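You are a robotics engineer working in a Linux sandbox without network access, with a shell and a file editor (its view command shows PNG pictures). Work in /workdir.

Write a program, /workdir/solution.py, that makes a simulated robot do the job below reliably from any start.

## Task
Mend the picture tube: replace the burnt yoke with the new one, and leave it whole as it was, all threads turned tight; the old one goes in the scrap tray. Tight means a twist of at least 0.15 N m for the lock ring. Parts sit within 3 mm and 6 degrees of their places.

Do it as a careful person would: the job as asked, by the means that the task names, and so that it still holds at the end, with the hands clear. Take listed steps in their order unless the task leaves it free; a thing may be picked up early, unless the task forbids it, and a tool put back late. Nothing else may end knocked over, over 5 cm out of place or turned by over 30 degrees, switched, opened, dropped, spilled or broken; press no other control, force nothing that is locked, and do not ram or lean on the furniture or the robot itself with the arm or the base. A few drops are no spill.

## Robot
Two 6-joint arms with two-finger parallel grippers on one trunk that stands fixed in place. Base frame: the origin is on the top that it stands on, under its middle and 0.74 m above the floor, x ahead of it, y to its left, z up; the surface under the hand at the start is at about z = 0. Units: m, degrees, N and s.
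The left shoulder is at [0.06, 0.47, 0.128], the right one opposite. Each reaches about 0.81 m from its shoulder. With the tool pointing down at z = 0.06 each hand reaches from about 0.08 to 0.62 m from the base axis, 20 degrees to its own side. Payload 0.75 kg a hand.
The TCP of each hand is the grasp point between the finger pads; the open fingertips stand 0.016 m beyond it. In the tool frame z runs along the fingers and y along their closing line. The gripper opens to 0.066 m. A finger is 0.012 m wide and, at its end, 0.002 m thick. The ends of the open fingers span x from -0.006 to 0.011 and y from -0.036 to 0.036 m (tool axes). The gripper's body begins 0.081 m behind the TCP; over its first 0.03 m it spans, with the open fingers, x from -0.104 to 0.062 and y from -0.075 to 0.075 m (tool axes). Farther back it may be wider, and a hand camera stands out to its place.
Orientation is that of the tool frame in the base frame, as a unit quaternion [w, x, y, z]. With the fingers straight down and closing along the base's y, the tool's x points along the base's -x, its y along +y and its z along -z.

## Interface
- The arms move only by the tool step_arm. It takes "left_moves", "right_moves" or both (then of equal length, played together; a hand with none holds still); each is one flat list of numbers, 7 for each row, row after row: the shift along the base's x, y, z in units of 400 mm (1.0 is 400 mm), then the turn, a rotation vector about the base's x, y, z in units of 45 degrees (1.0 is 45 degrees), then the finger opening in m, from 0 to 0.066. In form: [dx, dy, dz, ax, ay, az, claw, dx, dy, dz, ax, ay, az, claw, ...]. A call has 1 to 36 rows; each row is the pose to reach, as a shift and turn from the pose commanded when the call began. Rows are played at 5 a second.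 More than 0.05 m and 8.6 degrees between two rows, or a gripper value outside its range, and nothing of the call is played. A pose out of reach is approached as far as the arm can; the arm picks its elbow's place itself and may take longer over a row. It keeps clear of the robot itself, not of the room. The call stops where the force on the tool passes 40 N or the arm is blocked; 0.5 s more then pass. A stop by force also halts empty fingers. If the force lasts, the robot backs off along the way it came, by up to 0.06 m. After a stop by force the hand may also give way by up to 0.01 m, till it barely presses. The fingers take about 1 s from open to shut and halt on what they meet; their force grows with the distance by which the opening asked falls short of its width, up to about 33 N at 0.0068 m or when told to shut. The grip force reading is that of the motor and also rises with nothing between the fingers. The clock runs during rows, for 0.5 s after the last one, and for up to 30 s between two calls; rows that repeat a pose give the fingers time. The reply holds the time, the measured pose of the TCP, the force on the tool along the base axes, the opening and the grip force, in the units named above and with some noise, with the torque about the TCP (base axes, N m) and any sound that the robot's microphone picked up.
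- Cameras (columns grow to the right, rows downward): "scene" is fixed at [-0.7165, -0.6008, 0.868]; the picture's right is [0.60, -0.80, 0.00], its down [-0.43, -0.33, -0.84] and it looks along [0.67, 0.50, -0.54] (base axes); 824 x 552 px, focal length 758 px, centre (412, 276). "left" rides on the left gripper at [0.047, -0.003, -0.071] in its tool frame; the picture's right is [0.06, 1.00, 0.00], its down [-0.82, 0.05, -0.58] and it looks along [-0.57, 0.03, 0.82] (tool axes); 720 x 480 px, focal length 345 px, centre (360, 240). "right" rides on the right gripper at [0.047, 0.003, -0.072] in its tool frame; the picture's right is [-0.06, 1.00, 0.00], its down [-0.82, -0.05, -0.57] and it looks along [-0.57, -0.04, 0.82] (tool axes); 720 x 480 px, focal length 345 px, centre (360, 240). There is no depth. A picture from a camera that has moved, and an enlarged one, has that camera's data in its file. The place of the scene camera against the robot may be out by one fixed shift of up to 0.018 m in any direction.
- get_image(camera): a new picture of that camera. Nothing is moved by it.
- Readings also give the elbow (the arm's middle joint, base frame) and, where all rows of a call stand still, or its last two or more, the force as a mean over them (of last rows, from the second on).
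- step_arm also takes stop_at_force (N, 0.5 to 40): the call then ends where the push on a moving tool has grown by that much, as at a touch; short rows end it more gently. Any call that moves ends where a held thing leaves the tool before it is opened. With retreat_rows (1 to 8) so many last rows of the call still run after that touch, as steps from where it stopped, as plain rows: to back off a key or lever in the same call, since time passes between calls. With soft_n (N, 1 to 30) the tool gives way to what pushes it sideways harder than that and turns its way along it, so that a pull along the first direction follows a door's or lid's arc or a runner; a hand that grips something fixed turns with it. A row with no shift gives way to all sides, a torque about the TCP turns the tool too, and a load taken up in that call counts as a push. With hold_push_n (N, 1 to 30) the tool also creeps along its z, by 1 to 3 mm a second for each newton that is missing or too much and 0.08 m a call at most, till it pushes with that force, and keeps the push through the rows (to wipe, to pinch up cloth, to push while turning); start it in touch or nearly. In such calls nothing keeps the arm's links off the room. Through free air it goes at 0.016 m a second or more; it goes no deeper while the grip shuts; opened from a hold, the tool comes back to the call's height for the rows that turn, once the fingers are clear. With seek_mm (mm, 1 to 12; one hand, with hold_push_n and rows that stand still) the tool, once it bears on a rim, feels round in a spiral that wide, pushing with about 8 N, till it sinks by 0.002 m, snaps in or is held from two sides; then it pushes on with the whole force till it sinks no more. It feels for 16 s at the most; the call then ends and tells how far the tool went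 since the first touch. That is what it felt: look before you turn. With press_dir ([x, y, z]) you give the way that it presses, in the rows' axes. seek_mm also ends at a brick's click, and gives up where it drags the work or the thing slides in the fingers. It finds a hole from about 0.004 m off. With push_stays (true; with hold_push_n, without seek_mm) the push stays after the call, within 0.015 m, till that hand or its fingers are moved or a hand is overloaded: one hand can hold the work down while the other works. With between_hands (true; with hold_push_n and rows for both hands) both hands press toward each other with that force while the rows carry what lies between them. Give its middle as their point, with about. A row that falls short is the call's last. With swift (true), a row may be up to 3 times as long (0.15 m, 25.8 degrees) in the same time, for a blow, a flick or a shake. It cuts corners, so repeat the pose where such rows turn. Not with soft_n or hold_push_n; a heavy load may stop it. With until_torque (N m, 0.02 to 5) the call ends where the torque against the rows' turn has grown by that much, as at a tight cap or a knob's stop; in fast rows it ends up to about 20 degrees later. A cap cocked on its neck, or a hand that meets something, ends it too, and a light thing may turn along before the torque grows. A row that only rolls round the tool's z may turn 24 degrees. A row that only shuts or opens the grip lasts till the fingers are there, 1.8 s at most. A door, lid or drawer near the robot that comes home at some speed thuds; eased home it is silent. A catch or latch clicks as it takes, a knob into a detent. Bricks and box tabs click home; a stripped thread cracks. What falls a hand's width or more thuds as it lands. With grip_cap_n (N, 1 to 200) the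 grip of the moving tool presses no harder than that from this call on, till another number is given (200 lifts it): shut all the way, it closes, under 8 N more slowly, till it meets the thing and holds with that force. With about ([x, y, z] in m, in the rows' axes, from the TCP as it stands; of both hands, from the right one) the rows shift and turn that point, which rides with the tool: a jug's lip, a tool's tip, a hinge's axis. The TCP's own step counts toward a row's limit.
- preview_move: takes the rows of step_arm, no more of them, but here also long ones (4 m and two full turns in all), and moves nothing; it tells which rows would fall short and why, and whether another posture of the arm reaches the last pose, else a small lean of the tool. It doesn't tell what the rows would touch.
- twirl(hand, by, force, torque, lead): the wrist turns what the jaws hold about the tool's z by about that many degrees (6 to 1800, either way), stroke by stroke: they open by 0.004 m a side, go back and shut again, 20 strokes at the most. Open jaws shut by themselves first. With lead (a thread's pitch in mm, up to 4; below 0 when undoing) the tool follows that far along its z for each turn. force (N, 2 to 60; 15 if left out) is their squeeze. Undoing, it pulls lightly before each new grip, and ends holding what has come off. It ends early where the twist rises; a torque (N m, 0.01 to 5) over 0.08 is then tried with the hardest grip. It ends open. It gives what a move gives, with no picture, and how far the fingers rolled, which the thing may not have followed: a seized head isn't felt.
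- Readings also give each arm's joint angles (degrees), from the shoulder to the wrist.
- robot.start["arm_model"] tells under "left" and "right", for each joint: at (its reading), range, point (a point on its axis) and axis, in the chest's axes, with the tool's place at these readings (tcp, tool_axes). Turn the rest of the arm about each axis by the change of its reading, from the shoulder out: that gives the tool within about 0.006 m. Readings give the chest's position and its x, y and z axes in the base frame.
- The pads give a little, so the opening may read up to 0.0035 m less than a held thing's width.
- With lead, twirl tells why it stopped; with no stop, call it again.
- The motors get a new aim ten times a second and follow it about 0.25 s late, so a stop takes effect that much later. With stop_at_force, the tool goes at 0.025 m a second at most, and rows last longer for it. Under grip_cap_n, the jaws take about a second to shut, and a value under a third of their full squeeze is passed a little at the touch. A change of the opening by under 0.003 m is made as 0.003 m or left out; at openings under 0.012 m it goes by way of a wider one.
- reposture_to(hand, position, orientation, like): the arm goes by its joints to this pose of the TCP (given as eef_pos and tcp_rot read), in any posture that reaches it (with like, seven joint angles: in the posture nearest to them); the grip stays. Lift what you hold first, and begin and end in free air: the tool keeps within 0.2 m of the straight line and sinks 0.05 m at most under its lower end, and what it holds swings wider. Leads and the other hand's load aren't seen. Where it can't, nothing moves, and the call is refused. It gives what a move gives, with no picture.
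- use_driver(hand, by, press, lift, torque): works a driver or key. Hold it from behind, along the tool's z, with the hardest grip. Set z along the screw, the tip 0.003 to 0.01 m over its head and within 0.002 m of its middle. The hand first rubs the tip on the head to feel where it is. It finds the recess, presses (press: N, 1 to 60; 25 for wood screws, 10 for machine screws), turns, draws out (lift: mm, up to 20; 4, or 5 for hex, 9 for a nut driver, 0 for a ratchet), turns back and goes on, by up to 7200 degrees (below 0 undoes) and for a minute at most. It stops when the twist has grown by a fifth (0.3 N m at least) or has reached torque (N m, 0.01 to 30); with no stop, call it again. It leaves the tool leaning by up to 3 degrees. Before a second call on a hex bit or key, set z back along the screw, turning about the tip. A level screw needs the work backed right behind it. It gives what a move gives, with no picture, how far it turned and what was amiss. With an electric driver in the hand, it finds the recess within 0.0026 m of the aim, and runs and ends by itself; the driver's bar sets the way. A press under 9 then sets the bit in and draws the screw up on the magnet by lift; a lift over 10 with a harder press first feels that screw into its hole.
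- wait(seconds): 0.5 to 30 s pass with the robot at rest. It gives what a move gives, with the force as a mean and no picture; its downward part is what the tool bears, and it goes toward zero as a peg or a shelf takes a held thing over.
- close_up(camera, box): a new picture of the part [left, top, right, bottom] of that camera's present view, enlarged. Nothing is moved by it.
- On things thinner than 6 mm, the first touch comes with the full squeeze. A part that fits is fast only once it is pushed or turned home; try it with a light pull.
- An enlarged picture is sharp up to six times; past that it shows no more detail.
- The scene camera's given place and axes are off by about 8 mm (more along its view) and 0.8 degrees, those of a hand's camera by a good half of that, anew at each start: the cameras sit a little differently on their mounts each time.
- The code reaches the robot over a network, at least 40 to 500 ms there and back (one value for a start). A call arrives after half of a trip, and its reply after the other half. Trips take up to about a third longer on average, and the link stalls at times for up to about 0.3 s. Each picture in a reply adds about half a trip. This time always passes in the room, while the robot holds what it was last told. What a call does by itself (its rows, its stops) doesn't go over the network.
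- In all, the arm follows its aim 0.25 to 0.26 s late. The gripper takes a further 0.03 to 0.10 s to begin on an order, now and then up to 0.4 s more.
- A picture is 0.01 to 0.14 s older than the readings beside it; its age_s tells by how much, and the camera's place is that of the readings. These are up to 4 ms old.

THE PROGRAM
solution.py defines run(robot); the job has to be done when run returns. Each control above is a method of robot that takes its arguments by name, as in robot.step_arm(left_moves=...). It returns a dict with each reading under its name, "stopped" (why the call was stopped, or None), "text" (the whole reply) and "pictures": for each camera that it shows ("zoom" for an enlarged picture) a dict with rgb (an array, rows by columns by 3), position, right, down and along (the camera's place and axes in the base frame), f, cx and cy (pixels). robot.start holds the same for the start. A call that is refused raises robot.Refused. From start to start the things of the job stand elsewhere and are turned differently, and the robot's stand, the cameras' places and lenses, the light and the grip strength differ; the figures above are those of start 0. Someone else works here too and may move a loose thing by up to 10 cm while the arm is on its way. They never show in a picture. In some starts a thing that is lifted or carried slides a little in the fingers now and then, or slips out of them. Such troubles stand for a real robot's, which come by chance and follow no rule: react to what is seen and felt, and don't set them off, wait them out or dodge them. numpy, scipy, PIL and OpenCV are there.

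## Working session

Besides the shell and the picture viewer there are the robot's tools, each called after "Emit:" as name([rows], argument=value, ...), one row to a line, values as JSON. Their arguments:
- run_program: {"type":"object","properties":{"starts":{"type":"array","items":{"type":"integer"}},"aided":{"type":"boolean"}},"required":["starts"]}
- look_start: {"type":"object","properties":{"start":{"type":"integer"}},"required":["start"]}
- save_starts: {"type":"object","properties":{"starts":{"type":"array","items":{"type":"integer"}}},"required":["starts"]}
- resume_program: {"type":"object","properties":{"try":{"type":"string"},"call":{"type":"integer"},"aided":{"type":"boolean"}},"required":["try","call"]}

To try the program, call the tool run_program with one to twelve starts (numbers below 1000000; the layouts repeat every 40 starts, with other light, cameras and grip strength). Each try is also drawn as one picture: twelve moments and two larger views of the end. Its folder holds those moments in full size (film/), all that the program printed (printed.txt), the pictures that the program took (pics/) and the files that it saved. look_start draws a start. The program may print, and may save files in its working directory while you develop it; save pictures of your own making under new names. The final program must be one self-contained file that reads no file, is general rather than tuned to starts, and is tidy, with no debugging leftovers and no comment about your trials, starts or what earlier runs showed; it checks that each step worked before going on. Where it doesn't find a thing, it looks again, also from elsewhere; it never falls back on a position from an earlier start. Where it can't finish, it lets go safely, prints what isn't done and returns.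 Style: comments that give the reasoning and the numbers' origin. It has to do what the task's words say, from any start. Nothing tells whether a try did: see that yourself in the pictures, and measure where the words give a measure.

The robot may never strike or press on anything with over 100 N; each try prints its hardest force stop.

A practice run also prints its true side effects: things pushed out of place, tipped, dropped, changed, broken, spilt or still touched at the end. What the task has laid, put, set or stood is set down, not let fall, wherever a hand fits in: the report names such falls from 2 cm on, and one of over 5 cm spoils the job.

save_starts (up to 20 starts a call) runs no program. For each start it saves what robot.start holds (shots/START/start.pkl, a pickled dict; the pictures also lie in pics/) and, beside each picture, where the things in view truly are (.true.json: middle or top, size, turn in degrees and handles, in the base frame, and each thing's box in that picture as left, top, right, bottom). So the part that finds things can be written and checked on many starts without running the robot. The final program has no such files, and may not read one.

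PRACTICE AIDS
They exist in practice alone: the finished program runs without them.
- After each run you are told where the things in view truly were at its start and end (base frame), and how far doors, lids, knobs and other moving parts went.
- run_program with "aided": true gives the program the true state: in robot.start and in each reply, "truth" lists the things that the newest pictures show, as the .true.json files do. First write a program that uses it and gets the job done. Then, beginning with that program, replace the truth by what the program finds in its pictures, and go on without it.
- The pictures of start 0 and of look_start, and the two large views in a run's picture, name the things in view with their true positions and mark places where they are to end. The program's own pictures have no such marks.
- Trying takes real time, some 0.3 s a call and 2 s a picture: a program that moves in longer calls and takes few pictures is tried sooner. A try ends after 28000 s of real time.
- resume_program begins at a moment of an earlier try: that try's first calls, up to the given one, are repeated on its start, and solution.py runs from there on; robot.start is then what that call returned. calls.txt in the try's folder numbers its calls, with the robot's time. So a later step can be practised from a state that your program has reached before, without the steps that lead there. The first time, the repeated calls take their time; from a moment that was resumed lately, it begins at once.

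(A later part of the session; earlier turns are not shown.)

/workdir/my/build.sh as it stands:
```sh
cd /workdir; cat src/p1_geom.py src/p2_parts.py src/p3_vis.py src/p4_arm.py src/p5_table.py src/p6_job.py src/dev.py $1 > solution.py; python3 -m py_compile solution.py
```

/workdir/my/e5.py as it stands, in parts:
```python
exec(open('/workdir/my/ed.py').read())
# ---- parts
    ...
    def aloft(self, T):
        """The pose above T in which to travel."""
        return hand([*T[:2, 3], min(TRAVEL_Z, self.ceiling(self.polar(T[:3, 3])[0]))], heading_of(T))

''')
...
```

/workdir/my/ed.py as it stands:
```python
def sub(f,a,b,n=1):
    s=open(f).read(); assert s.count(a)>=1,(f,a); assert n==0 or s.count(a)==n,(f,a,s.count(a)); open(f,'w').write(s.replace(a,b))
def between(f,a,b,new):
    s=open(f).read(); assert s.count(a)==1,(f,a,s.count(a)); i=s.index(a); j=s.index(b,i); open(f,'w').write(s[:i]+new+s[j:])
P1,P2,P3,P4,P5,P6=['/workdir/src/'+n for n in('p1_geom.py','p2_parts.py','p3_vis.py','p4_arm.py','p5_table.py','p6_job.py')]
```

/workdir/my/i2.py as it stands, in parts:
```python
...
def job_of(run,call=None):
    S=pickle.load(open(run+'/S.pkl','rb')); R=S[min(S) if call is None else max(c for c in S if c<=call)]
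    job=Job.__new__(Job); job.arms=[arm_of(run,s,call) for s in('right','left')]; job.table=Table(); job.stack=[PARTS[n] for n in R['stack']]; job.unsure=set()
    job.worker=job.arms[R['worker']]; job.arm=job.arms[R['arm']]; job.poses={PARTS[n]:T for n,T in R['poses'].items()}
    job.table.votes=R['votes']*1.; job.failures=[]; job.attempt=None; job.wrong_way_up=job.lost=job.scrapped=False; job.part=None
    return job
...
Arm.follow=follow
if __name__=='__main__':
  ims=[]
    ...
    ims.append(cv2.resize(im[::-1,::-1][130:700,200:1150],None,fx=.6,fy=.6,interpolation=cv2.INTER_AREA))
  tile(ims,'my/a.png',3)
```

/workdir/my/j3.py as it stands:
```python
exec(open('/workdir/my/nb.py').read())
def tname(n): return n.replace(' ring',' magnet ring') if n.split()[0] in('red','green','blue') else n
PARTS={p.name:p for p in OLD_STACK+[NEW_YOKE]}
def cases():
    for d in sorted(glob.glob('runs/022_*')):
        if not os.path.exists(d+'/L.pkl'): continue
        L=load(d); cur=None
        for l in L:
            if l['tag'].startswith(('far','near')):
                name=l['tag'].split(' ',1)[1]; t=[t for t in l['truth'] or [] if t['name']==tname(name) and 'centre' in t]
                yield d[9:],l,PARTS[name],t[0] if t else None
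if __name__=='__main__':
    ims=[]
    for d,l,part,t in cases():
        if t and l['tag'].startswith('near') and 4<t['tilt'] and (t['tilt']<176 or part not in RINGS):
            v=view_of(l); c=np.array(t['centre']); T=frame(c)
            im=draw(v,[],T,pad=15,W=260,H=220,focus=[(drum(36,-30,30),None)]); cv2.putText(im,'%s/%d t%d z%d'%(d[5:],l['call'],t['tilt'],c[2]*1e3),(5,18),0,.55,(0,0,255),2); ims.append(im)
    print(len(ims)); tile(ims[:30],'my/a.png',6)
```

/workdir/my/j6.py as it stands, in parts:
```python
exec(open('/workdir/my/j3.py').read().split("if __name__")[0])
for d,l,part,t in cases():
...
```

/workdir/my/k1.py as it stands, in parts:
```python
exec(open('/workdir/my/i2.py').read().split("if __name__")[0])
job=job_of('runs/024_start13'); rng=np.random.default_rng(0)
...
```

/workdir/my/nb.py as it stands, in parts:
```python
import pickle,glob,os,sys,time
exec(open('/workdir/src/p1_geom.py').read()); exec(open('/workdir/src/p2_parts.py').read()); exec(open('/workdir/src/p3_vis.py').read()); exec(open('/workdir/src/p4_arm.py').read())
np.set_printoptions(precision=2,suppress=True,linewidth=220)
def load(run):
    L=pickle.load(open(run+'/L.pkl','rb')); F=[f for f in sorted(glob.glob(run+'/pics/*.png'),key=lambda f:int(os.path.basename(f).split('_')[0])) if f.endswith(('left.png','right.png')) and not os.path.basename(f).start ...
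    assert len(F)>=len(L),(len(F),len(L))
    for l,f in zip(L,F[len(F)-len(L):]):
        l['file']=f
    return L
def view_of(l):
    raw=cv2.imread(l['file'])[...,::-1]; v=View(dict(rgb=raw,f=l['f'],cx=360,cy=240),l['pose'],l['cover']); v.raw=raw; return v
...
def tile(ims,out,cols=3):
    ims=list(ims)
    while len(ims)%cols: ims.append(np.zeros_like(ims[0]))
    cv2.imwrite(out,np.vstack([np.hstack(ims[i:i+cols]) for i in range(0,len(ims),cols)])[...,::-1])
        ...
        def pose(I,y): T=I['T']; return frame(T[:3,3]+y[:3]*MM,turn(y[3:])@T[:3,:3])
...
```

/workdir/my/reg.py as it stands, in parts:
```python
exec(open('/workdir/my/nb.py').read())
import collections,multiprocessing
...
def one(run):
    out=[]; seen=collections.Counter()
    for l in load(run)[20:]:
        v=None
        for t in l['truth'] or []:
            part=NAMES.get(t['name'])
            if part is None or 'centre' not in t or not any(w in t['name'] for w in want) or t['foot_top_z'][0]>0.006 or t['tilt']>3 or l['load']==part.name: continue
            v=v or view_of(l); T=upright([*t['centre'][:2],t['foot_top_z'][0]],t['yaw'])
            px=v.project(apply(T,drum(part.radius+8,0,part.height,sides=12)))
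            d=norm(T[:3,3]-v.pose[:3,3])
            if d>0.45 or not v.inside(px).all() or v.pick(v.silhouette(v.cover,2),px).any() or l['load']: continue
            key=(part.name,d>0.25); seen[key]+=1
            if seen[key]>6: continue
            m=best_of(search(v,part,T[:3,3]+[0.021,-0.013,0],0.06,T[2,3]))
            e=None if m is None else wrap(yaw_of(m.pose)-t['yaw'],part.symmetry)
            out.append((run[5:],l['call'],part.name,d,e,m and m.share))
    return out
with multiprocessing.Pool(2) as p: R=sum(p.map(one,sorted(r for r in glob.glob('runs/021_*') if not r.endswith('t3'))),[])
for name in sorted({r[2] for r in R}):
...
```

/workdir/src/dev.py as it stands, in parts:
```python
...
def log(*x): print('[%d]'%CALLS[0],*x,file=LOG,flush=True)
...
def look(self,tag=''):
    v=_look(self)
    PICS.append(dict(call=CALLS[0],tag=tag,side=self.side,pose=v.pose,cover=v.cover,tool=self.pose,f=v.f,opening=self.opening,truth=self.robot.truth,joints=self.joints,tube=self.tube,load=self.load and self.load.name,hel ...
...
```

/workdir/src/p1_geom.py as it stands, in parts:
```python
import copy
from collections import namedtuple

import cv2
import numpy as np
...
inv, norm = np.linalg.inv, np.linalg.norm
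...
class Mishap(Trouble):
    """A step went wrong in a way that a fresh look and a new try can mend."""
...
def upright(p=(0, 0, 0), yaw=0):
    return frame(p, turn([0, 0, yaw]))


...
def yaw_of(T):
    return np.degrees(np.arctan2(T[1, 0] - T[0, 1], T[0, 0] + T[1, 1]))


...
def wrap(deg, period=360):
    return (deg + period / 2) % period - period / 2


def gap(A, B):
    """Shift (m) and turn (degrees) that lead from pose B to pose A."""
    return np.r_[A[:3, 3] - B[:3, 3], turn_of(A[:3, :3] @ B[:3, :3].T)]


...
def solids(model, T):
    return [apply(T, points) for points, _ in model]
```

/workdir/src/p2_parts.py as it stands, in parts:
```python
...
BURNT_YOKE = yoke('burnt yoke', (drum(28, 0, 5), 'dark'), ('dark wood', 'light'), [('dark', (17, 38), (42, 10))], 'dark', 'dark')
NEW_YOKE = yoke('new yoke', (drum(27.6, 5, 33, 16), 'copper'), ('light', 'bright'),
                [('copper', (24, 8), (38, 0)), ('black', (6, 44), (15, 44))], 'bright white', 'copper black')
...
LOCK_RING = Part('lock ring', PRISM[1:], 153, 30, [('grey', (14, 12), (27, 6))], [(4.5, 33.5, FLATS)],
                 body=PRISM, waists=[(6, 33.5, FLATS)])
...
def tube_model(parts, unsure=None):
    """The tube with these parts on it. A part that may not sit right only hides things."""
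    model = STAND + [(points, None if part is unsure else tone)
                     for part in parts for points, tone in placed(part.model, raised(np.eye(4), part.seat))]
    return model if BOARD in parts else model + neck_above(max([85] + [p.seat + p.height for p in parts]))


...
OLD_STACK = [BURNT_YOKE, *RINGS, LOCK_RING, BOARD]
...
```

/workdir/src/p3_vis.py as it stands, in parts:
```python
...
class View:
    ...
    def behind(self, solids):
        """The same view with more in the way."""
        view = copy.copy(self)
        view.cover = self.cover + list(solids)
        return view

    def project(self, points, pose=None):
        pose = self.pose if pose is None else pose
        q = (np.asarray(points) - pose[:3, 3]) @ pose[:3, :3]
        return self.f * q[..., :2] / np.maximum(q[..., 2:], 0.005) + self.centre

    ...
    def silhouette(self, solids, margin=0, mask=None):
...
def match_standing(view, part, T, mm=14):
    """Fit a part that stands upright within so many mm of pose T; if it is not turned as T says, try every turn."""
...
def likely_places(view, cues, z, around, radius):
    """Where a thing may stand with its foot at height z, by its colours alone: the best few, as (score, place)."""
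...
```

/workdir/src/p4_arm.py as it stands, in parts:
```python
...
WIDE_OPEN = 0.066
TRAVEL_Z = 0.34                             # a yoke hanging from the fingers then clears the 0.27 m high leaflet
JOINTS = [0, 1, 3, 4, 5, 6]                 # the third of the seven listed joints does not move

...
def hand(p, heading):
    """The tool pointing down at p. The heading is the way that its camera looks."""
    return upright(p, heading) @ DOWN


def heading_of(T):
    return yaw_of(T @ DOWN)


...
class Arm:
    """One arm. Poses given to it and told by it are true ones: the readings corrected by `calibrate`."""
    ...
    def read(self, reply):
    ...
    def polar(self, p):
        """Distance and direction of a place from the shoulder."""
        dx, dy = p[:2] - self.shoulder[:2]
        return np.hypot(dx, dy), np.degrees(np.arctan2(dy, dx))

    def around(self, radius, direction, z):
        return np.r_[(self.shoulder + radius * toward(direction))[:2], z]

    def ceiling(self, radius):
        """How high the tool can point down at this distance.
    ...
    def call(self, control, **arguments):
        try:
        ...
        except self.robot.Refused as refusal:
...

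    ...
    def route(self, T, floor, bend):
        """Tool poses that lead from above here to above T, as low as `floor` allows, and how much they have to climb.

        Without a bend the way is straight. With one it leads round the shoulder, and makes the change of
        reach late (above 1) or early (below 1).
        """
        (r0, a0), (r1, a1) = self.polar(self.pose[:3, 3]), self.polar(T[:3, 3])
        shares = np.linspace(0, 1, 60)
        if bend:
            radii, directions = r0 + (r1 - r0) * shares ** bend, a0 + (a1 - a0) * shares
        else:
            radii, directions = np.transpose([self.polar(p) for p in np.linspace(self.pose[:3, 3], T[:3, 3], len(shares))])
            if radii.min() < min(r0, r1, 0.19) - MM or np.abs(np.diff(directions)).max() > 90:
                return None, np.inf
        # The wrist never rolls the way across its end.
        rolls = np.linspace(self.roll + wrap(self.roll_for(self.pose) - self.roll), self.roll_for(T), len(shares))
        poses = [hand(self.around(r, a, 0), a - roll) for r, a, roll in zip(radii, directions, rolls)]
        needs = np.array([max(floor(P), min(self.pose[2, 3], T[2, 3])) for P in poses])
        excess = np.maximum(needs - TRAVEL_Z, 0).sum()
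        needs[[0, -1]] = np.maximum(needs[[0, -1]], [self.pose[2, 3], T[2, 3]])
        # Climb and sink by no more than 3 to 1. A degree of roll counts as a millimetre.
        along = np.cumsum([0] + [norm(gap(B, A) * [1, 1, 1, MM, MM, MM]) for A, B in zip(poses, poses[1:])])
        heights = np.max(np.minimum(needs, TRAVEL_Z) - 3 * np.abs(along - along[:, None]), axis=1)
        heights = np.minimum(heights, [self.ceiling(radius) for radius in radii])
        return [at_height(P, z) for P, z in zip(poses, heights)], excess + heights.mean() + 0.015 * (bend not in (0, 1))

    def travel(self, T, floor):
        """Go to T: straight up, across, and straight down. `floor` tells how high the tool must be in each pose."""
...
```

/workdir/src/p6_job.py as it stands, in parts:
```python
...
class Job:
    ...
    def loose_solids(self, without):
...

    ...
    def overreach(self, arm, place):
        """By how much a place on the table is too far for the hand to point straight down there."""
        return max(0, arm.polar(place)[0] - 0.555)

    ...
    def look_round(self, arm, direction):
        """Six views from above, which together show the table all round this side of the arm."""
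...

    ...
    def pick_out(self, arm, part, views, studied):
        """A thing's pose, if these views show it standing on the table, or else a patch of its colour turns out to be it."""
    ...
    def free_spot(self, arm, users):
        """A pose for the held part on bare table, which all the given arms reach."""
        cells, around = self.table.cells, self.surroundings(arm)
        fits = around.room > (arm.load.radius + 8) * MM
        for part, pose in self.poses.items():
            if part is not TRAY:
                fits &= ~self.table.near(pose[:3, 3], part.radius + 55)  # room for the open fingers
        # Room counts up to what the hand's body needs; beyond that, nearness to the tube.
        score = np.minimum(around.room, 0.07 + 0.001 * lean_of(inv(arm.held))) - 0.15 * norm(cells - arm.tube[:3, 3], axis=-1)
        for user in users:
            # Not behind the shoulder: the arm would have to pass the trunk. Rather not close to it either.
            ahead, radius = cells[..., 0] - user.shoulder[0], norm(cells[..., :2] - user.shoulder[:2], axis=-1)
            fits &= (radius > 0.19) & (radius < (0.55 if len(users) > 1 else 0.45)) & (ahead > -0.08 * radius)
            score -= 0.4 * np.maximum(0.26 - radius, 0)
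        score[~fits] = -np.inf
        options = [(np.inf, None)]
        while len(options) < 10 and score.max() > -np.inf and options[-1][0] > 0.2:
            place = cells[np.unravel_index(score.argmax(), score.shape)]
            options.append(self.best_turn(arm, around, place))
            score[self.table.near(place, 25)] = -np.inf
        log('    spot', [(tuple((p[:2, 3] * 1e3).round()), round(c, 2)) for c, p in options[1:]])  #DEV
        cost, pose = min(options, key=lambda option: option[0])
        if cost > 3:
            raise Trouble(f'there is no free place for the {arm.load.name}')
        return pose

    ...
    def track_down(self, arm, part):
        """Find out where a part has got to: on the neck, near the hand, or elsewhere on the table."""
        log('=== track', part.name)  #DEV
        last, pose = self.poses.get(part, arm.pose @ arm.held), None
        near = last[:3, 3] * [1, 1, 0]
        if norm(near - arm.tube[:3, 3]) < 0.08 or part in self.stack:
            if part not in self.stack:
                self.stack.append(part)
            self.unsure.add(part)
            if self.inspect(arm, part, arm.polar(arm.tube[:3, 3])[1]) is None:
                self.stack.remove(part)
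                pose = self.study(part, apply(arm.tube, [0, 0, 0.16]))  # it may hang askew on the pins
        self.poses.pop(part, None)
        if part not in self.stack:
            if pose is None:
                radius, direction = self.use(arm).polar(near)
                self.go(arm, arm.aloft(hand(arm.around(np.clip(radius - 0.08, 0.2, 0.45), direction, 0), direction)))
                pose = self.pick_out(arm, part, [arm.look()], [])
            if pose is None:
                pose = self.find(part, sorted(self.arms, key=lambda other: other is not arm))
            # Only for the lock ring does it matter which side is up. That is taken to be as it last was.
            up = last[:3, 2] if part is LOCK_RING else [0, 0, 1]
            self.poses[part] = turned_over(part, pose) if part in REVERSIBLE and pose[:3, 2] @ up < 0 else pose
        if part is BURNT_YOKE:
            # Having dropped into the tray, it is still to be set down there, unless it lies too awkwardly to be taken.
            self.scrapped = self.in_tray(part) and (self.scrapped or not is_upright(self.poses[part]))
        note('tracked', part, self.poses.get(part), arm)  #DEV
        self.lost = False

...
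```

```bash
cd /workdir && python3 - <<'E'
exec(open('/workdir/my/ed.py').read())
sub(P4,"JOINTS = [0, 1, 3, 4, 5, 6] ","FARTHEST = 0.555                            # from the shoulder, for a hand that points straight down and carries a part\nJOINTS = [0, 1, 3, 4, 5, 6] ")
sub(P4,'''        """The pose above T in which to travel."""
        return hand([*T[:2, 3], min(TRAVEL_Z, self.ceiling(self.polar(T[:3, 3])[0]))], heading_of(T))
''','''        """The pose above T in which to travel. Beyond 0.5 m the ceiling is too low for that."""
        radius, direction = self.polar(T[:3, 3])
        radius = min(radius, 0.5)
        return hand(self.around(radius, direction, min(TRAVEL_Z, self.ceiling(radius))), heading_of(T))
''')
sub(P4,"""        # The wrist never rolls the way across its end.
""","""        radii = np.minimum(radii, FARTHEST)  # a leaning hand gets farther, but only at the ends of the way
        # The wrist never rolls the way across its end.
""")
sub(P6,"arm.polar(place)[0] - 0.555)","arm.polar(place)[0] - FARTHEST)")
sub(P6,"(0.55 if len(users) > 1 else 0.45)","(FARTHEST - 0.005 if len(users) > 1 else 0.45)")
E
python3 my/k1.py
```

```text
[0.31 0.3  0.2 ] [ 0.06 -0.47  0.12] [(0.1, np.float64(0.329)), (0.15, np.float64(0.355)), (0.2, np.float64(0.37)), (0.3, np.float64(0.374)), (0.4, np.float64(0.343)), (0.45, np.float64(0.312)), (0.5, np.float64(0.254)), (0.55, np.float64(0.161)), (0.58, np.float64(0.07)), (0.6, np.float64(-0.075))]
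ceiling ok [np.True_, np.True_, np.True_, np.True_, np.True_, np.True_, np.True_, np.True_, np.True_]
219 0
[0.31 0.3  0.2 ] [0.08 0.46 0.13] [(0.1, np.float64(0.332)), (0.15, np.float64(0.357)), (0.2, np.float64(0.372)), (0.3, np.float64(0.376)), (0.4, np.float64(0.346)), (0.45, np.float64(0.314)), (0.5, np.float64(0.256)), (0.55, np.float64(0.163)), (0.58, np.float64(0.073)), (0.6, np.float64(-0.073))]
ceiling ok [np.True_, np.True_, np.True_, np.True_, np.True_, np.True_, np.True_, np.True_, np.True_]
217 0
```

```bash
cd /workdir && grep -n FARTHEST src/*.py | cut -c1-150; bash my/build.sh && python3 my/names.py solution.py; sed -i 's/search(v,part,T\[:3,3\]+\[0.021,-0.013,0\],0.06,T\[2,3\])/search(v,part,T[:3,3]+[0.021,-0.013,0],0.06)/; s/runs\/021_\*/runs\/024_*/; s/if not r.endswith(.t3.)/if os.path.exists(r+"\/L.pkl")/' my/reg.py; time python3 my/reg.py ring,yoke,board 2>&1 | cut -c1-260
```

```text
src/p4_arm.py:9:FARTHEST = 0.555                            # from the shoulder, for a hand that points straight down and carries a part
src/p4_arm.py:254:        radii = np.minimum(radii, FARTHEST)  # a leaning hand gets farther, but only at the ends of the way
src/p6_job.py:109:        return max(0, arm.polar(place)[0] - FARTHEST)
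src/p6_job.py:362:            fits &= (radius > 0.19) & (radius < (FARTHEST - 0.005 if len(users) > 1 else 0.45)) & (ahead > -0.08 * radius)
unused local straight way
unused local search_lying tilts
unused local travel at
unused local search_table room
unused local note name
unused globals ['time', '_']
unused methods [] unused attrs {'__init__'}
blue ring near 16 none [('13', 262), ('13', 282)] bad [] sd 0.6
blue ring far 18 none [('13', 367), ('13', 415), ('14', 317), ('22', 228), ('22', 301), ('36', 246), ('36', 248), ('36', 318)] bad [('13', 437, 11)] sd 0.9
burnt yoke near 10 none [] bad [] sd 0.7
burnt yoke far 26 none [] bad [('14', 313, -12), ('14', 374, -14), ('17', 310, 12), ('17', 373, -14), ('2', 367, -15), ('9', 360, 13)] sd 1.2
green ring near 19 none [] bad [] sd 0.8
green ring far 11 none [('2', 265), ('3', 292)] bad [] sd 0.8
lock ring near 37 none [] bad [('17', 376, -9), ('3', 141, -10), ('3', 199, -8), ('3', 331, -12), ('3', 334, 13), ('3', 390, -11), ('3', 393, -7), ('9', 160, -7), ('9', 333, 14), ('9', 336, 9), ('9', 362, 13), ('9', 365, -12)] sd 2.1
lock ring far 32 none [] bad [('13', 365, -13), ('13', 417, -15), ('3', 228, -13), ('3', 292, -14), ('3', 329, -11), ('7', 145, 7), ('7', 226, 10), ('7', 290, 11), ('9', 136, -14), ('9', 188, 14), ('9', 214, -15), ('9', 274, 14), ('9', 304, 14), ('9', 306, 15)
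neck board near 15 none [('14', 178), ('14', 317), ('22', 367), ('3', 172), ('3', 365), ('36', 184), ('36', 318), ('36', 321)] bad [] sd 0.4
neck board far 24 none [('13', 405), ('13', 440), ('17', 348), ('17', 462), ('22', 301), ('36', 365), ('9', 306)] bad [] sd 1.2
new yoke near 22 none [] bad [('2', 146, 55), ('22', 193, -127), ('7', 196, -45), ('9', 183, 26)] sd 1.4
new yoke far 11 none [('2', 57), ('2', 59)] bad [('2', 55, -153), ('22', 228, -112), ('7', 273, -37)] sd 2.5
red ring near 23 none [] bad [] sd 0.8
red ring far 4 none [('2', 265)] bad [] sd 0.6
real	1m16.126s
user	2m11.908s
sys	0m1.742s
```

```bash
cd /workdir && ls my/src_024; sed 's#/workdir/src/#/workdir/my/src_024/#g' my/nb.py > my/nb_old.py; sed 's#my/nb.py#my/nb_old.py#; s/,0.06))/,0.06,0.))/' my/reg.py > my/reg_old.py; grep -n "^def search(" my/src_024/p3_vis.py; python3 my/reg_old.py ring,yoke,board 2>&1 | cut -c1-260
```

```text
dev.py
p1_geom.py
p2_parts.py
p3_vis.py
p4_arm.py
p5_table.py
p6_job.py
x1.py
x2.py
x3.py
x4.py
228:def search(view, part, around, radius, z=0.0):
blue ring near 16 none [('13', 282)] bad [] sd 0.9
blue ring far 18 none [('13', 367), ('13', 415), ('14', 317), ('22', 228), ('22', 301), ('36', 246), ('36', 248), ('36', 318)] bad [('13', 437, 11)] sd 0.8
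burnt yoke near 10 none [] bad [] sd 0.8
burnt yoke far 26 none [('3', 388), ('9', 331), ('9', 387)] bad [('14', 342, 13), ('14', 374, -14), ('2', 335, 149), ('2', 430, -15), ('3', 359, -46)] sd 1.3
green ring near 19 none [] bad [] sd 0.7
green ring far 11 none [('2', 265), ('3', 292)] bad [] sd 0.7
lock ring near 37 none [] bad [('14', 376, -9), ('17', 376, -9), ('3', 393, -9), ('9', 365, -8)] sd 1.8
lock ring far 32 none [('22', 367), ('36', 318), ('7', 226)] bad [('13', 365, -13), ('13', 417, -14), ('22', 226, -8), ('3', 329, -13), ('36', 214, -7), ('36', 248, 13), ('36', 316, 11), ('7', 198, 10), ('9', 136, 14), ('9', 188, 14), ('9', 214, 13), ('9', 274
neck board near 15 none [('14', 178), ('14', 317), ('22', 367), ('3', 172), ('3', 362), ('3', 365), ('36', 184), ('36', 318), ('36', 321)] bad [] sd 0.4
neck board far 24 none [('13', 405), ('13', 440), ('17', 348), ('22', 301), ('36', 365), ('9', 306)] bad [] sd 1.1
new yoke near 22 none [] bad [('2', 146, 55), ('22', 193, 172), ('7', 196, -45), ('9', 183, -48)] sd 1.5
new yoke far 11 none [('2', 57), ('2', 59)] bad [('13', 277, 8), ('2', 55, -138), ('22', 228, -65)] sd 2.8
red ring near 23 none [] bad [] sd 0.8
red ring far 4 none [('2', 265)] bad [] sd 0.6
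```

```bash
cd /workdir && cat > my/k2.py <<'E'
import sys
exec(open('/workdir/my/%s.py'%sys.argv[1]).read())
for run in sorted(glob.glob('runs/024_*')+glob.glob('runs/021_*')):
    if not os.path.exists(run+'/L.pkl'): continue
    out=[]
    for l in load(run)[20:]:
        for t in l['truth'] or []:
            if t['name']!='lock ring' or 'centre' not in t or t['foot_top_z'][0]>0.006 or l['load'] or t['tilt']>3: continue
            if norm(np.array(t['centre'][:2])-l['tool'][:2,3])>.02: continue
            v=view_of(l); res=[]
            for dy in (0,8):
                T=upright([t['centre'][0]+.003,t['centre'][1]-.002,0],t['yaw']+dy); m=match_standing(v,LOCK_RING,T)
                res.append('none' if m is None else '%.0f'%wrap(yaw_of(m.pose)-t['yaw'],30))
            out.append('z%.0f %s(%s)'%(l['tool'][2,3]*1e3,'/'.join(res),m and '%.2f'%m.share))
    print(run[5:],'  '.join(out))
E
python3 my/k2.py nb > /tmp/a.txt & python3 my/k2.py nb_old > /tmp/b.txt; wait; cat /tmp/a.txt; echo; cat /tmp/b.txt
```

```text
021_start1 z48 1/2(0.97)  z76 1/1(0.95)  z20 1/1(0.99)
021_start10 z47 1/2(0.92)  z76 1/2(0.92)  z22 1/2(0.98)
021_start13 z45 -1/-0(0.98)  z73 -2/0(0.97)  z17 -2/-1(0.99)
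021_start14 z49 0/1(0.93)
021_start15 z45 1/2(0.98)
021_start16 z46 -0/1(0.98)  z75 -0/1(0.93)  z20 -1/-1(1.00)  z50 -0/0(0.94)  z75 -0/1(0.93)  z20 -0/0(1.00)
021_start2 
021_start22 z49 -1/0(0.99)
021_start24 z48 1/1(0.93)  z76 1/2(0.93)  z20 1/1(0.98)
021_start3 
021_start36 z47 0/1(0.95)
021_start9 z48 -0/1(0.96)
024_start13 z50 -1/-1(0.96)  z73 -2/-1(0.97)  z19 -2/-1(0.99)
024_start14 z53 -1/0(0.91)  z75 -0/2(0.89)  z21 -0/0(0.99)  z53 -0/1(0.91)  z74 0/1(0.88)  z20 1/1(0.98)
024_start17 z55 -0/1(0.97)  z79 -0/1(0.94)  z18 -0/0(1.00)
024_start2 z51 0/1(0.93)  z76 0/2(0.93)  z21 0/1(1.00)
024_start22 z52 -0/0(0.95)  z75 0/1(0.95)  z20 -0/0(0.99)
024_start3 z53 -1/-0(0.87)  z73 -1/1(0.94)  z19 -1/-0(0.98)  z56 -1/-0(0.89)  z76 -0/2(0.90)  z18 -1/0(0.99)  z53 -1/0(0.92)  z70 -1/0(0.88)  z16 -2/-1(0.98)  z76 -0/3(0.88)  z21 -1/-0(0.99)
024_start36 z49 -1/0(0.98)  z76 -1/1(0.97)  z20 -0/0(0.98)  z49 -0/0(0.93)  z77 -1/0(0.91)  z21 -1/-0(0.96)
024_start7 z46 0/1(0.95)
024_start9 z51 -0/1(0.90)  z75 -0/1(0.89)  z18 -0/0(0.97)

021_start1 z48 1/1(0.93)  z76 0/2(0.92)  z20 1/1(1.00)
021_start10 z47 1/2(0.90)  z76 1/4(0.88)  z22 1/2(0.92)
021_start13 z45 -1/-0(0.95)  z73 -2/2(0.87)  z17 -2/-1(0.97)
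021_start14 z49 0/2(0.85)
021_start15 z45 1/2(0.97)
021_start16 z46 -0/0(0.95)  z75 -1/3(0.90)  z20 -1/-0(0.99)  z50 -1/0(0.93)  z75 -1/2(0.88)  z20 -1/-0(1.00)
021_start2 
021_start22 z49 -1/2(0.93)
021_start24 z48 1/1(0.87)  z76 1/2(0.83)  z20 1/1(0.98)
021_start3 
021_start36 z47 0/1(0.93)
021_start9 z48 0/2(0.87)
024_start13 z50 -2/-1(0.97)  z73 -2/-1(0.98)  z19 -1/-1(0.99)
024_start14 z53 -1/-5(0.75)  z75 -8/-1(0.82)  z21 -0/0(1.00)  z53 -0/1(0.83)  z74 -0/-0(0.80)  z20 0/1(0.98)
024_start17 z55 -1/1(0.97)  z79 -0/1(0.90)  z18 -1/-0(0.97)
024_start2 z51 0/1(0.87)  z76 0/6(0.82)  z21 0/1(0.99)
024_start22 z52 -0/1(0.88)  z75 1/2(0.95)  z20 -0/0(0.99)
024_start3 z53 -6/-2(0.70)  z73 -0/2(0.83)  z19 -1/1(0.94)  z56 -1/-1(0.82)  z76 -1/1(0.83)  z18 -1/1(1.00)  z53 -1/1(0.83)  z70 -1/1(0.83)  z16 -1/-1(0.95)  z76 -5/-7(0.82)  z21 -1/-0(1.00)
024_start36 z49 -1/0(0.97)  z76 -1/1(0.98)  z20 -1/0(0.95)  z49 -0/1(0.87)  z77 -1/0(0.90)  z21 -1/-0(0.97)
024_start7 z46 0/1(0.90)
024_start9 z51 -0/-7(0.80)  z75 -1/1(0.90)  z18 -0/1(0.94)
```

```bash
cd /workdir && cat > my/k3.py <<'E'
exec(open('/workdir/my/i2.py').read().split("if __name__")[0])
exec(open('/workdir/my/j3.py').read().split("if __name__")[0].split('\n',1)[1].replace('PARTS={p.name:p for p in OLD_STACK+[NEW_YOKE]}',''))
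for d,l,part,t in cases():
    if not l['tag'].startswith('far') or not t or t['centre'][2]<-.01: continue
    job=job_of('runs/022_'+d,l['call']); arm=job.arms[l['side']=='left']
    if part in job.stack: job.stack.remove(part)
    job.poses.pop(part,None)
    c=np.array(t['centre']); got=[]
    job.study=lambda part,place: got.append(place)
    t0=time.time(); P=job.pick_out(arm,part,[view_of(l)],[])
    print(d,l['call'],part.name,'tilt',t['tilt'],'z %.0f'%(c[2]*1e3),'->', 'standing err %.0f'%(1e3*norm(P[:2,3]-c[:2])) if P is not None else ['%.0f'%(1e3*norm(p[:2]-c[:2])) for p in got],'%.1fs'%(time.time()-t0))
E
python3 my/k3.py
```

```text
start11 67 neck board tilt 0 z 12 -> ['523', '585'] 2.7s
start11 143 blue ring tilt 177 z 5 -> standing err 1 1.7s
start11 184 green ring tilt 0 z 141 -> standing err 127 1.6s
start11 239 new yoke tilt 0 z 22 -> standing err 46 0.9s
start11 262 new yoke tilt 0 z 22 -> standing err 70 1.3s
start12 66 neck board tilt 0 z 187 -> ['137'] 2.2s
start12 85 neck board tilt 0 z 12 -> [] 1.9s
start15 72 neck board tilt 180 z 12 -> ['352'] 1.1s
start15 140 lock ring tilt 0 z 163 -> ['117', '122', '171'] 1.7s
start15 200 lock ring tilt 0 z 6 -> standing err 2 1.0s
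start15 235 blue ring tilt 0 z 149 -> ['99', '166'] 2.4s
start15 253 blue ring tilt 180 z 4 -> ['365', '395'] 2.4s
start15 273 green ring tilt 90 z 19 -> ['11'] 2.3s
start15 293 new yoke tilt 1 z 80 -> ['306', '351'] 1.0s
start17 66 neck board tilt 0 z 12 -> [] 1.5s
start18 66 neck board tilt 0 z 187 -> ['142'] 1.7s
start18 84 neck board tilt 180 z 12 -> ['559'] 2.2s
start18 138 lock ring tilt 180 z 6 -> standing err 4 1.0s
start18 158 blue ring tilt 0 z 4 -> standing err 3 1.4s
start18 179 green ring tilt 0 z 4 -> ['594'] 2.0s
start22 67 neck board tilt 0 z 12 -> ['399'] 1.1s
start22 132 lock ring tilt 1 z 202 -> ['111', '165'] 1.6s
start22 250 new yoke tilt 0 z 22 -> ['135', '358', '438'] 1.4s
start3 65 neck board tilt 46 z 17 -> [] 1.1s
start3 125 lock ring tilt 1 z 201 -> ['171', '260'] 1.5s
start3 244 new yoke tilt 0 z 22 -> ['334'] 1.1s
start4 63 neck board tilt 180 z 12 -> [] 1.2s
start4 120 lock ring tilt 0 z 16 -> ['7', '512'] 1.5s
start4 140 blue ring tilt 90 z 19 -> ['14', '580'] 2.2s
start4 162 green ring tilt 0 z 4 -> standing err 7 1.6s
start4 207 burnt yoke tilt 102 z 25 -> ['133', '5', '283'] 2.6s
start4 228 new yoke tilt 11 z 27 -> ['267', '525'] 1.7s
start5 65 neck board tilt 0 z 12 -> ['726'] 2.6s
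start5 122 lock ring tilt 180 z 6 -> standing err 4 1.1s
start5 142 blue ring tilt 23 z 170 -> ['132'] 2.0s
start5 217 new yoke tilt 102 z 25 -> ['12', '326', '215'] 2.9s
start6 113 lock ring tilt 0 z 163 -> ['174', '229'] 1.7s
start6 168 lock ring tilt 180 z 6 -> standing err 3 0.9s
start6 189 blue ring tilt 0 z 4 -> standing err 4 1.6s
start6 227 red ring tilt 90 z 19 -> ['9'] 1.5s
start6 254 burnt yoke tilt 0 z 107 -> ['369', '157', '224'] 2.5s
start6 282 burnt yoke tilt 0 z 22 -> ['11', '209', '248'] 2.4s
start6 300 new yoke tilt 0 z 22 -> ['461', '635', '415'] 1.7s
start7 67 neck board tilt 0 z 12 -> [] 1.1s
start7 124 lock ring tilt 0 z 6 -> standing err 12 1.0s
start7 144 blue ring tilt 0 z 4 -> standing err 10 1.5s
start7 167 green ring tilt 27 z 12 -> [] 1.8s
start7 189 red ring tilt 180 z 4 -> standing err 8 0.6s
start7 220 burnt yoke tilt 0 z 22 -> ['428', '178', '449'] 2.5s
start7 236 new yoke tilt 0 z 22 -> standing err 6 1.6s
start7 257 new yoke tilt 10 z 27 -> ['367', '266', '394'] 1.7s
start8 65 neck board tilt 0 z 12 -> [] 1.1s
start8 117 lock ring tilt 0 z 163 -> ['174'] 1.6s
start8 142 lock ring tilt 0 z 6 -> standing err 13 1.1s
start8 163 blue ring tilt 0 z 4 -> standing err 21 1.6s
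start8 183 green ring tilt 135 z 16 -> ['22'] 2.1s
start8 204 red ring tilt 0 z 133 -> ['465'] 1.4s
start8 253 new yoke tilt 0 z 22 -> ['524', '386', '429'] 1.3s
```

```bash
cd /workdir && cat > my/k4.py <<'E'
exec(open('/workdir/my/i2.py').read().split("if __name__")[0])
exec(open('/workdir/my/j3.py').read().split("if __name__")[0].split('\n',1)[1].replace('PARTS={p.name:p for p in OLD_STACK+[NEW_YOKE]}',''))
want=sys.argv[1:]; ims=[]
for d,l,part,t in cases():
    if '%s/%d'%(d[5:],l['call']) not in want: continue
    job=job_of('runs/022_'+d,l['call']); arm=job.arms[l['side']=='left']
    if part in job.stack: job.stack.remove(part)
    job.poses.pop(part,None)
    v=view_of(l); v2=v.behind(solids(tube_model(job.stack)[1:], arm.tube) + job.loose_solids(part)); c=np.array(t['centre'])
    im=np.ascontiguousarray(v.raw).copy(); h=v2.silhouette(v2.cover,2); cs,_=cv2.findContours(h,cv2.RETR_LIST,cv2.CHAIN_APPROX_NONE); cv2.drawContours(im,cs,-1,(255,0,255),1)
    cv2.circle(im,tuple(v.project(c).astype(int).tolist()),28,(255,0,0),1)
    pl=likely_places(v2,part.patch,.004,v.pose[:3,3],.45); print(d,l['call'],part.name,[('%.2f'%s,'%.0f'%(1e3*norm(p[:2]-c[:2]))) for s,p in pl],[('%.2f'%s,'%.0f'%(1e3*norm(p[:2]-c[:2]))) for s,p in likely_places(v2,part.cues,0.,v.pose[:3,3],.45)])
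    cv2.putText(im,'%s/%d'%(d[5:],l['call']),(5,28),0,1,(0,0,255),2); ims.append(cv2.resize(im,None,fx=.66,fy=.66,interpolation=cv2.INTER_AREA))
tile(ims,'my/a.png',4)
E
python3 my/k4.py 11/67 12/85 17/66 15/72 18/84 3/65 4/63 15/253 18/179 22/250 3/244 4/228 7/167 7/220 8/253 6/300
```

```text
start11 67 neck board [('0.69', '239'), ('0.49', '523'), ('0.48', '536'), ('0.37', '585')] [('0.53', '528'), ('0.48', '541'), ('0.44', '569'), ('0.41', '241')]
start12 85 neck board [('0.67', '254'), ('0.44', '520'), ('0.37', '263'), ('0.31', '501')] [('0.49', '522'), ('0.41', '257'), ('0.37', '371'), ('0.31', '249')]
start15 72 neck board [('0.56', '326'), ('0.38', '352'), ('0.36', '355'), ('0.28', '380')] [('0.39', '359'), ('0.38', '338'), ('0.38', '340'), ('0.31', '299')]
start15 253 blue ring [('0.59', '365'), ('0.56', '415'), ('0.56', '440'), ('0.54', '395')] [('0.59', '367'), ('0.55', '417'), ('0.54', '443'), ('0.53', '395')]
start17 66 neck board [('0.52', '437'), ('0.40', '742'), ('0.34', '496'), ('0.32', '505')] [('0.47', '709'), ('0.39', '429'), ('0.38', '742'), ('0.38', '467')]
start18 84 neck board [('0.58', '234'), ('0.42', '559'), ('0.29', '254'), ('0.28', '544')] [('0.45', '562'), ('0.43', '595'), ('0.41', '252'), ('0.33', '365')]
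start18 179 green ring [('0.59', '326'), ('0.52', '336'), ('0.46', '594'), ('0.32', '312')] [('0.58', '329'), ('0.52', '336'), ('0.46', '599'), ('0.29', '440')]
start22 250 new yoke [('0.92', '135'), ('0.88', '358'), ('0.84', '469'), ('0.75', '438')] [('0.47', '140'), ('0.37', '441'), ('0.36', '473'), ('0.32', '404')]
start3 65 neck board [('0.65', '288'), ('0.42', '287'), ('0.36', '430'), ('0.28', '261')] [('0.40', '310'), ('0.37', '434'), ('0.36', '288'), ('0.31', '291')]
start3 244 new yoke [('0.95', '334'), ('0.82', '213'), ('0.82', '229'), ('0.73', '196')] [('0.39', '219'), ('0.38', '210'), ('0.37', '261'), ('0.36', '373')]
start4 63 neck board [('0.58', '321'), ('0.35', '335'), ('0.31', '292'), ('0.30', '302')] [('0.38', '337'), ('0.35', '334'), ('0.32', '301'), ('0.31', '309')]
start4 228 new yoke [('0.99', '267'), ('0.98', '525'), ('0.85', '293'), ('0.85', '411')] [('0.44', '519'), ('0.42', '249'), ('0.39', '261'), ('0.38', '275')]
start6 300 new yoke [('0.99', '461'), ('0.97', '415'), ('0.94', '433'), ('0.93', '635')] [('0.48', '496'), ('0.44', '636'), ('0.39', '309'), ('0.38', '426')]
start7 167 green ring [('0.60', '261'), ('0.58', '281'), ('0.36', '441'), ('0.31', '422')] [('0.61', '264'), ('0.56', '283'), ('0.36', '444'), ('0.32', '426')]
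start7 220 burnt yoke [('0.97', '178'), ('0.96', '524'), ('0.93', '449'), ('0.91', '428')] [('0.88', '32'), ('0.87', '439'), ('0.75', '413'), ('0.74', '522')]
start8 253 new yoke [('0.98', '386'), ('0.90', '429'), ('0.84', '524'), ('0.81', '231')] [('0.41', '375'), ('0.36', '199'), ('0.36', '480'), ('0.36', '225')]
```

View /workdir/my/a.png

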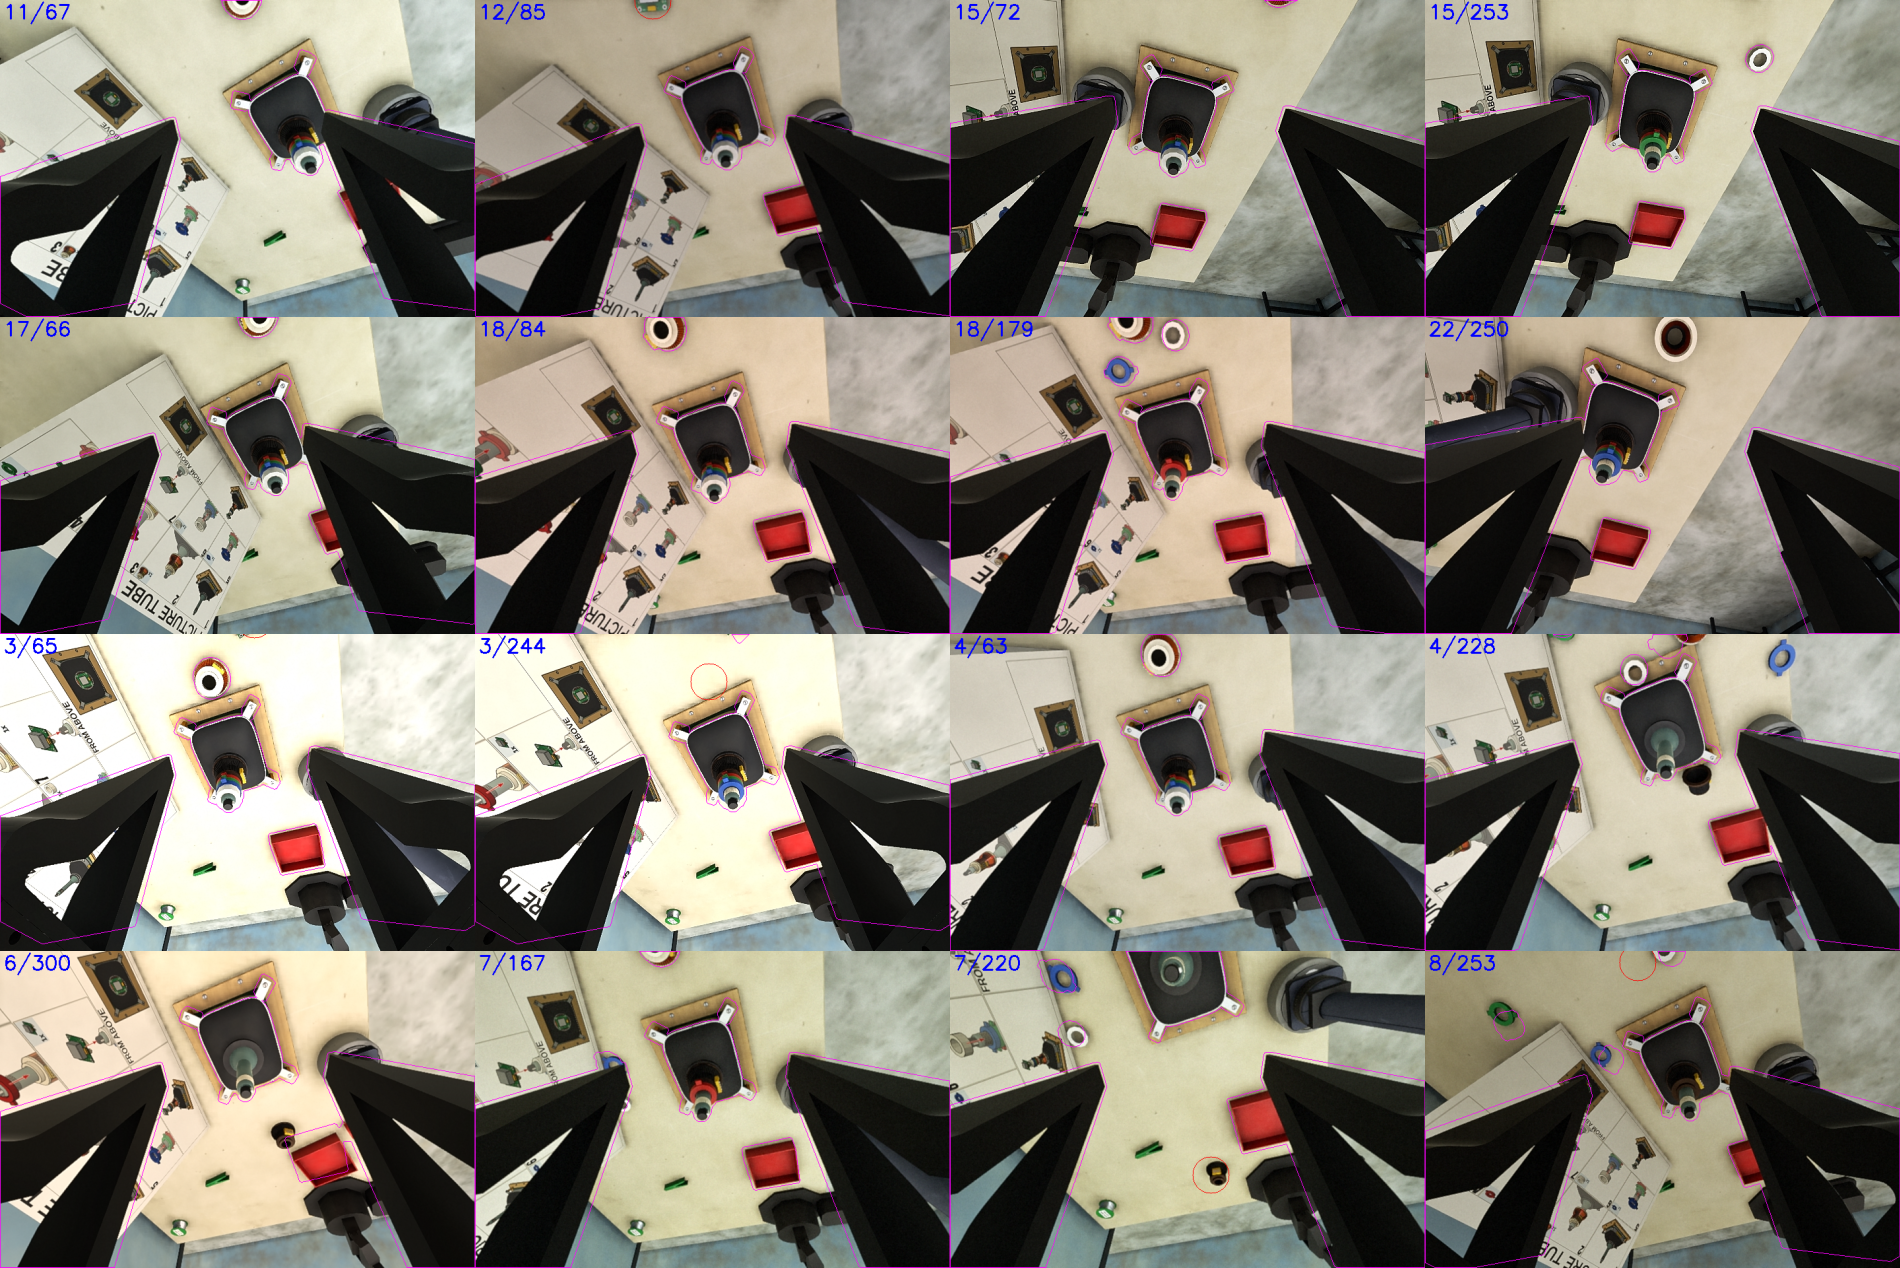

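```bash
cd /workdir && python3 - <<'E'
exec(open('/workdir/my/ed.py').read())
sub(P1,"from collections import namedtuple\n","from collections import namedtuple\nfrom itertools import chain\n")
sub(P6,"pose = self.pick_out(arm, part, [arm.look()], [])","pose = self.pick_out(arm, part, chain([arm.look()], self.look_round(arm, np.clip(direction, -75, 75))), [])")
E
cat > src/x5.py <<'E'

# ---- drop experiment
import os
RNG=np.random.default_rng(int.from_bytes(os.urandom(4),'little')); DROP=[None]
_ALL=[(p.name,w) for p in OLD_STACK for w in('off','on') if (p,w)!=(BURNT_YOKE,'on') and p is not LOCK_RING]+[('new yoke','on')]*2
PLAN={_ALL[i] for i in RNG.choice(len(_ALL),2,replace=False)}|{('lock ring',['off','on'][RNG.integers(2)])}
log('PLAN',PLAN)
_play=Arm.play
def play(self,aims,**o):
    if DROP[0] is None or not self.load: return _play(self,aims,**o)
    p=np.array([a[:2,3] for a in aims]); d=norm(p-self.tube[:2,3],axis=1)
    ok=[i for i in range(1,min(len(aims),33)) if DROP[0][0]<=d[i]<=DROP[0][1]] or [min(len(aims)//2,32)]
    k=int(RNG.choice(ok)); DROP[0]=None; aims=aims[:k+2]; part=self.load
    rows=[np.r_[gap(T,self.aim)/[0.4,0.4,0.4,45,45,45],0 if i<k-1 else WIDE_OPEN] for i,T in enumerate(aims)]
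    log('!!! DROP',part.name,'dist %.0f'%(d[k]*1e3),'foot %.0f'%((aims[k]@self.held)[2,3]*1e3))
    self.call('step_arm',**{self.side+'_moves':np.ravel(rows).tolist()}); self.aim=self.tcp if self.stopped else aims[-1]; self.claw=WIDE_OPEN; self.load=None
    raise Mishap('dropped')
Arm.play=play
_go=Job.go
def go(self,arm,T):
    if arm.load:
        key=(arm.load.name,'on' if norm(gap(T,arm.tube)[:2])<.03 else 'off' if norm(gap(arm.pose,arm.tube)[:2])<.03 else '')
        if key in PLAN: PLAN.remove(key); DROP[0]=(.06,.125) if key[1]=='off' else (.075,.14)
    return _go(self,arm,T)
Job.go=go
E
bash my/build.sh src/x5.py && rm -rf my/src_025 && cp -r src my/src_025; free -m
```

```text
               total        used        free      shared  buff/cache   available
Mem:            3984         367        3230          13         610        3616
Swap:              0           0           0
```

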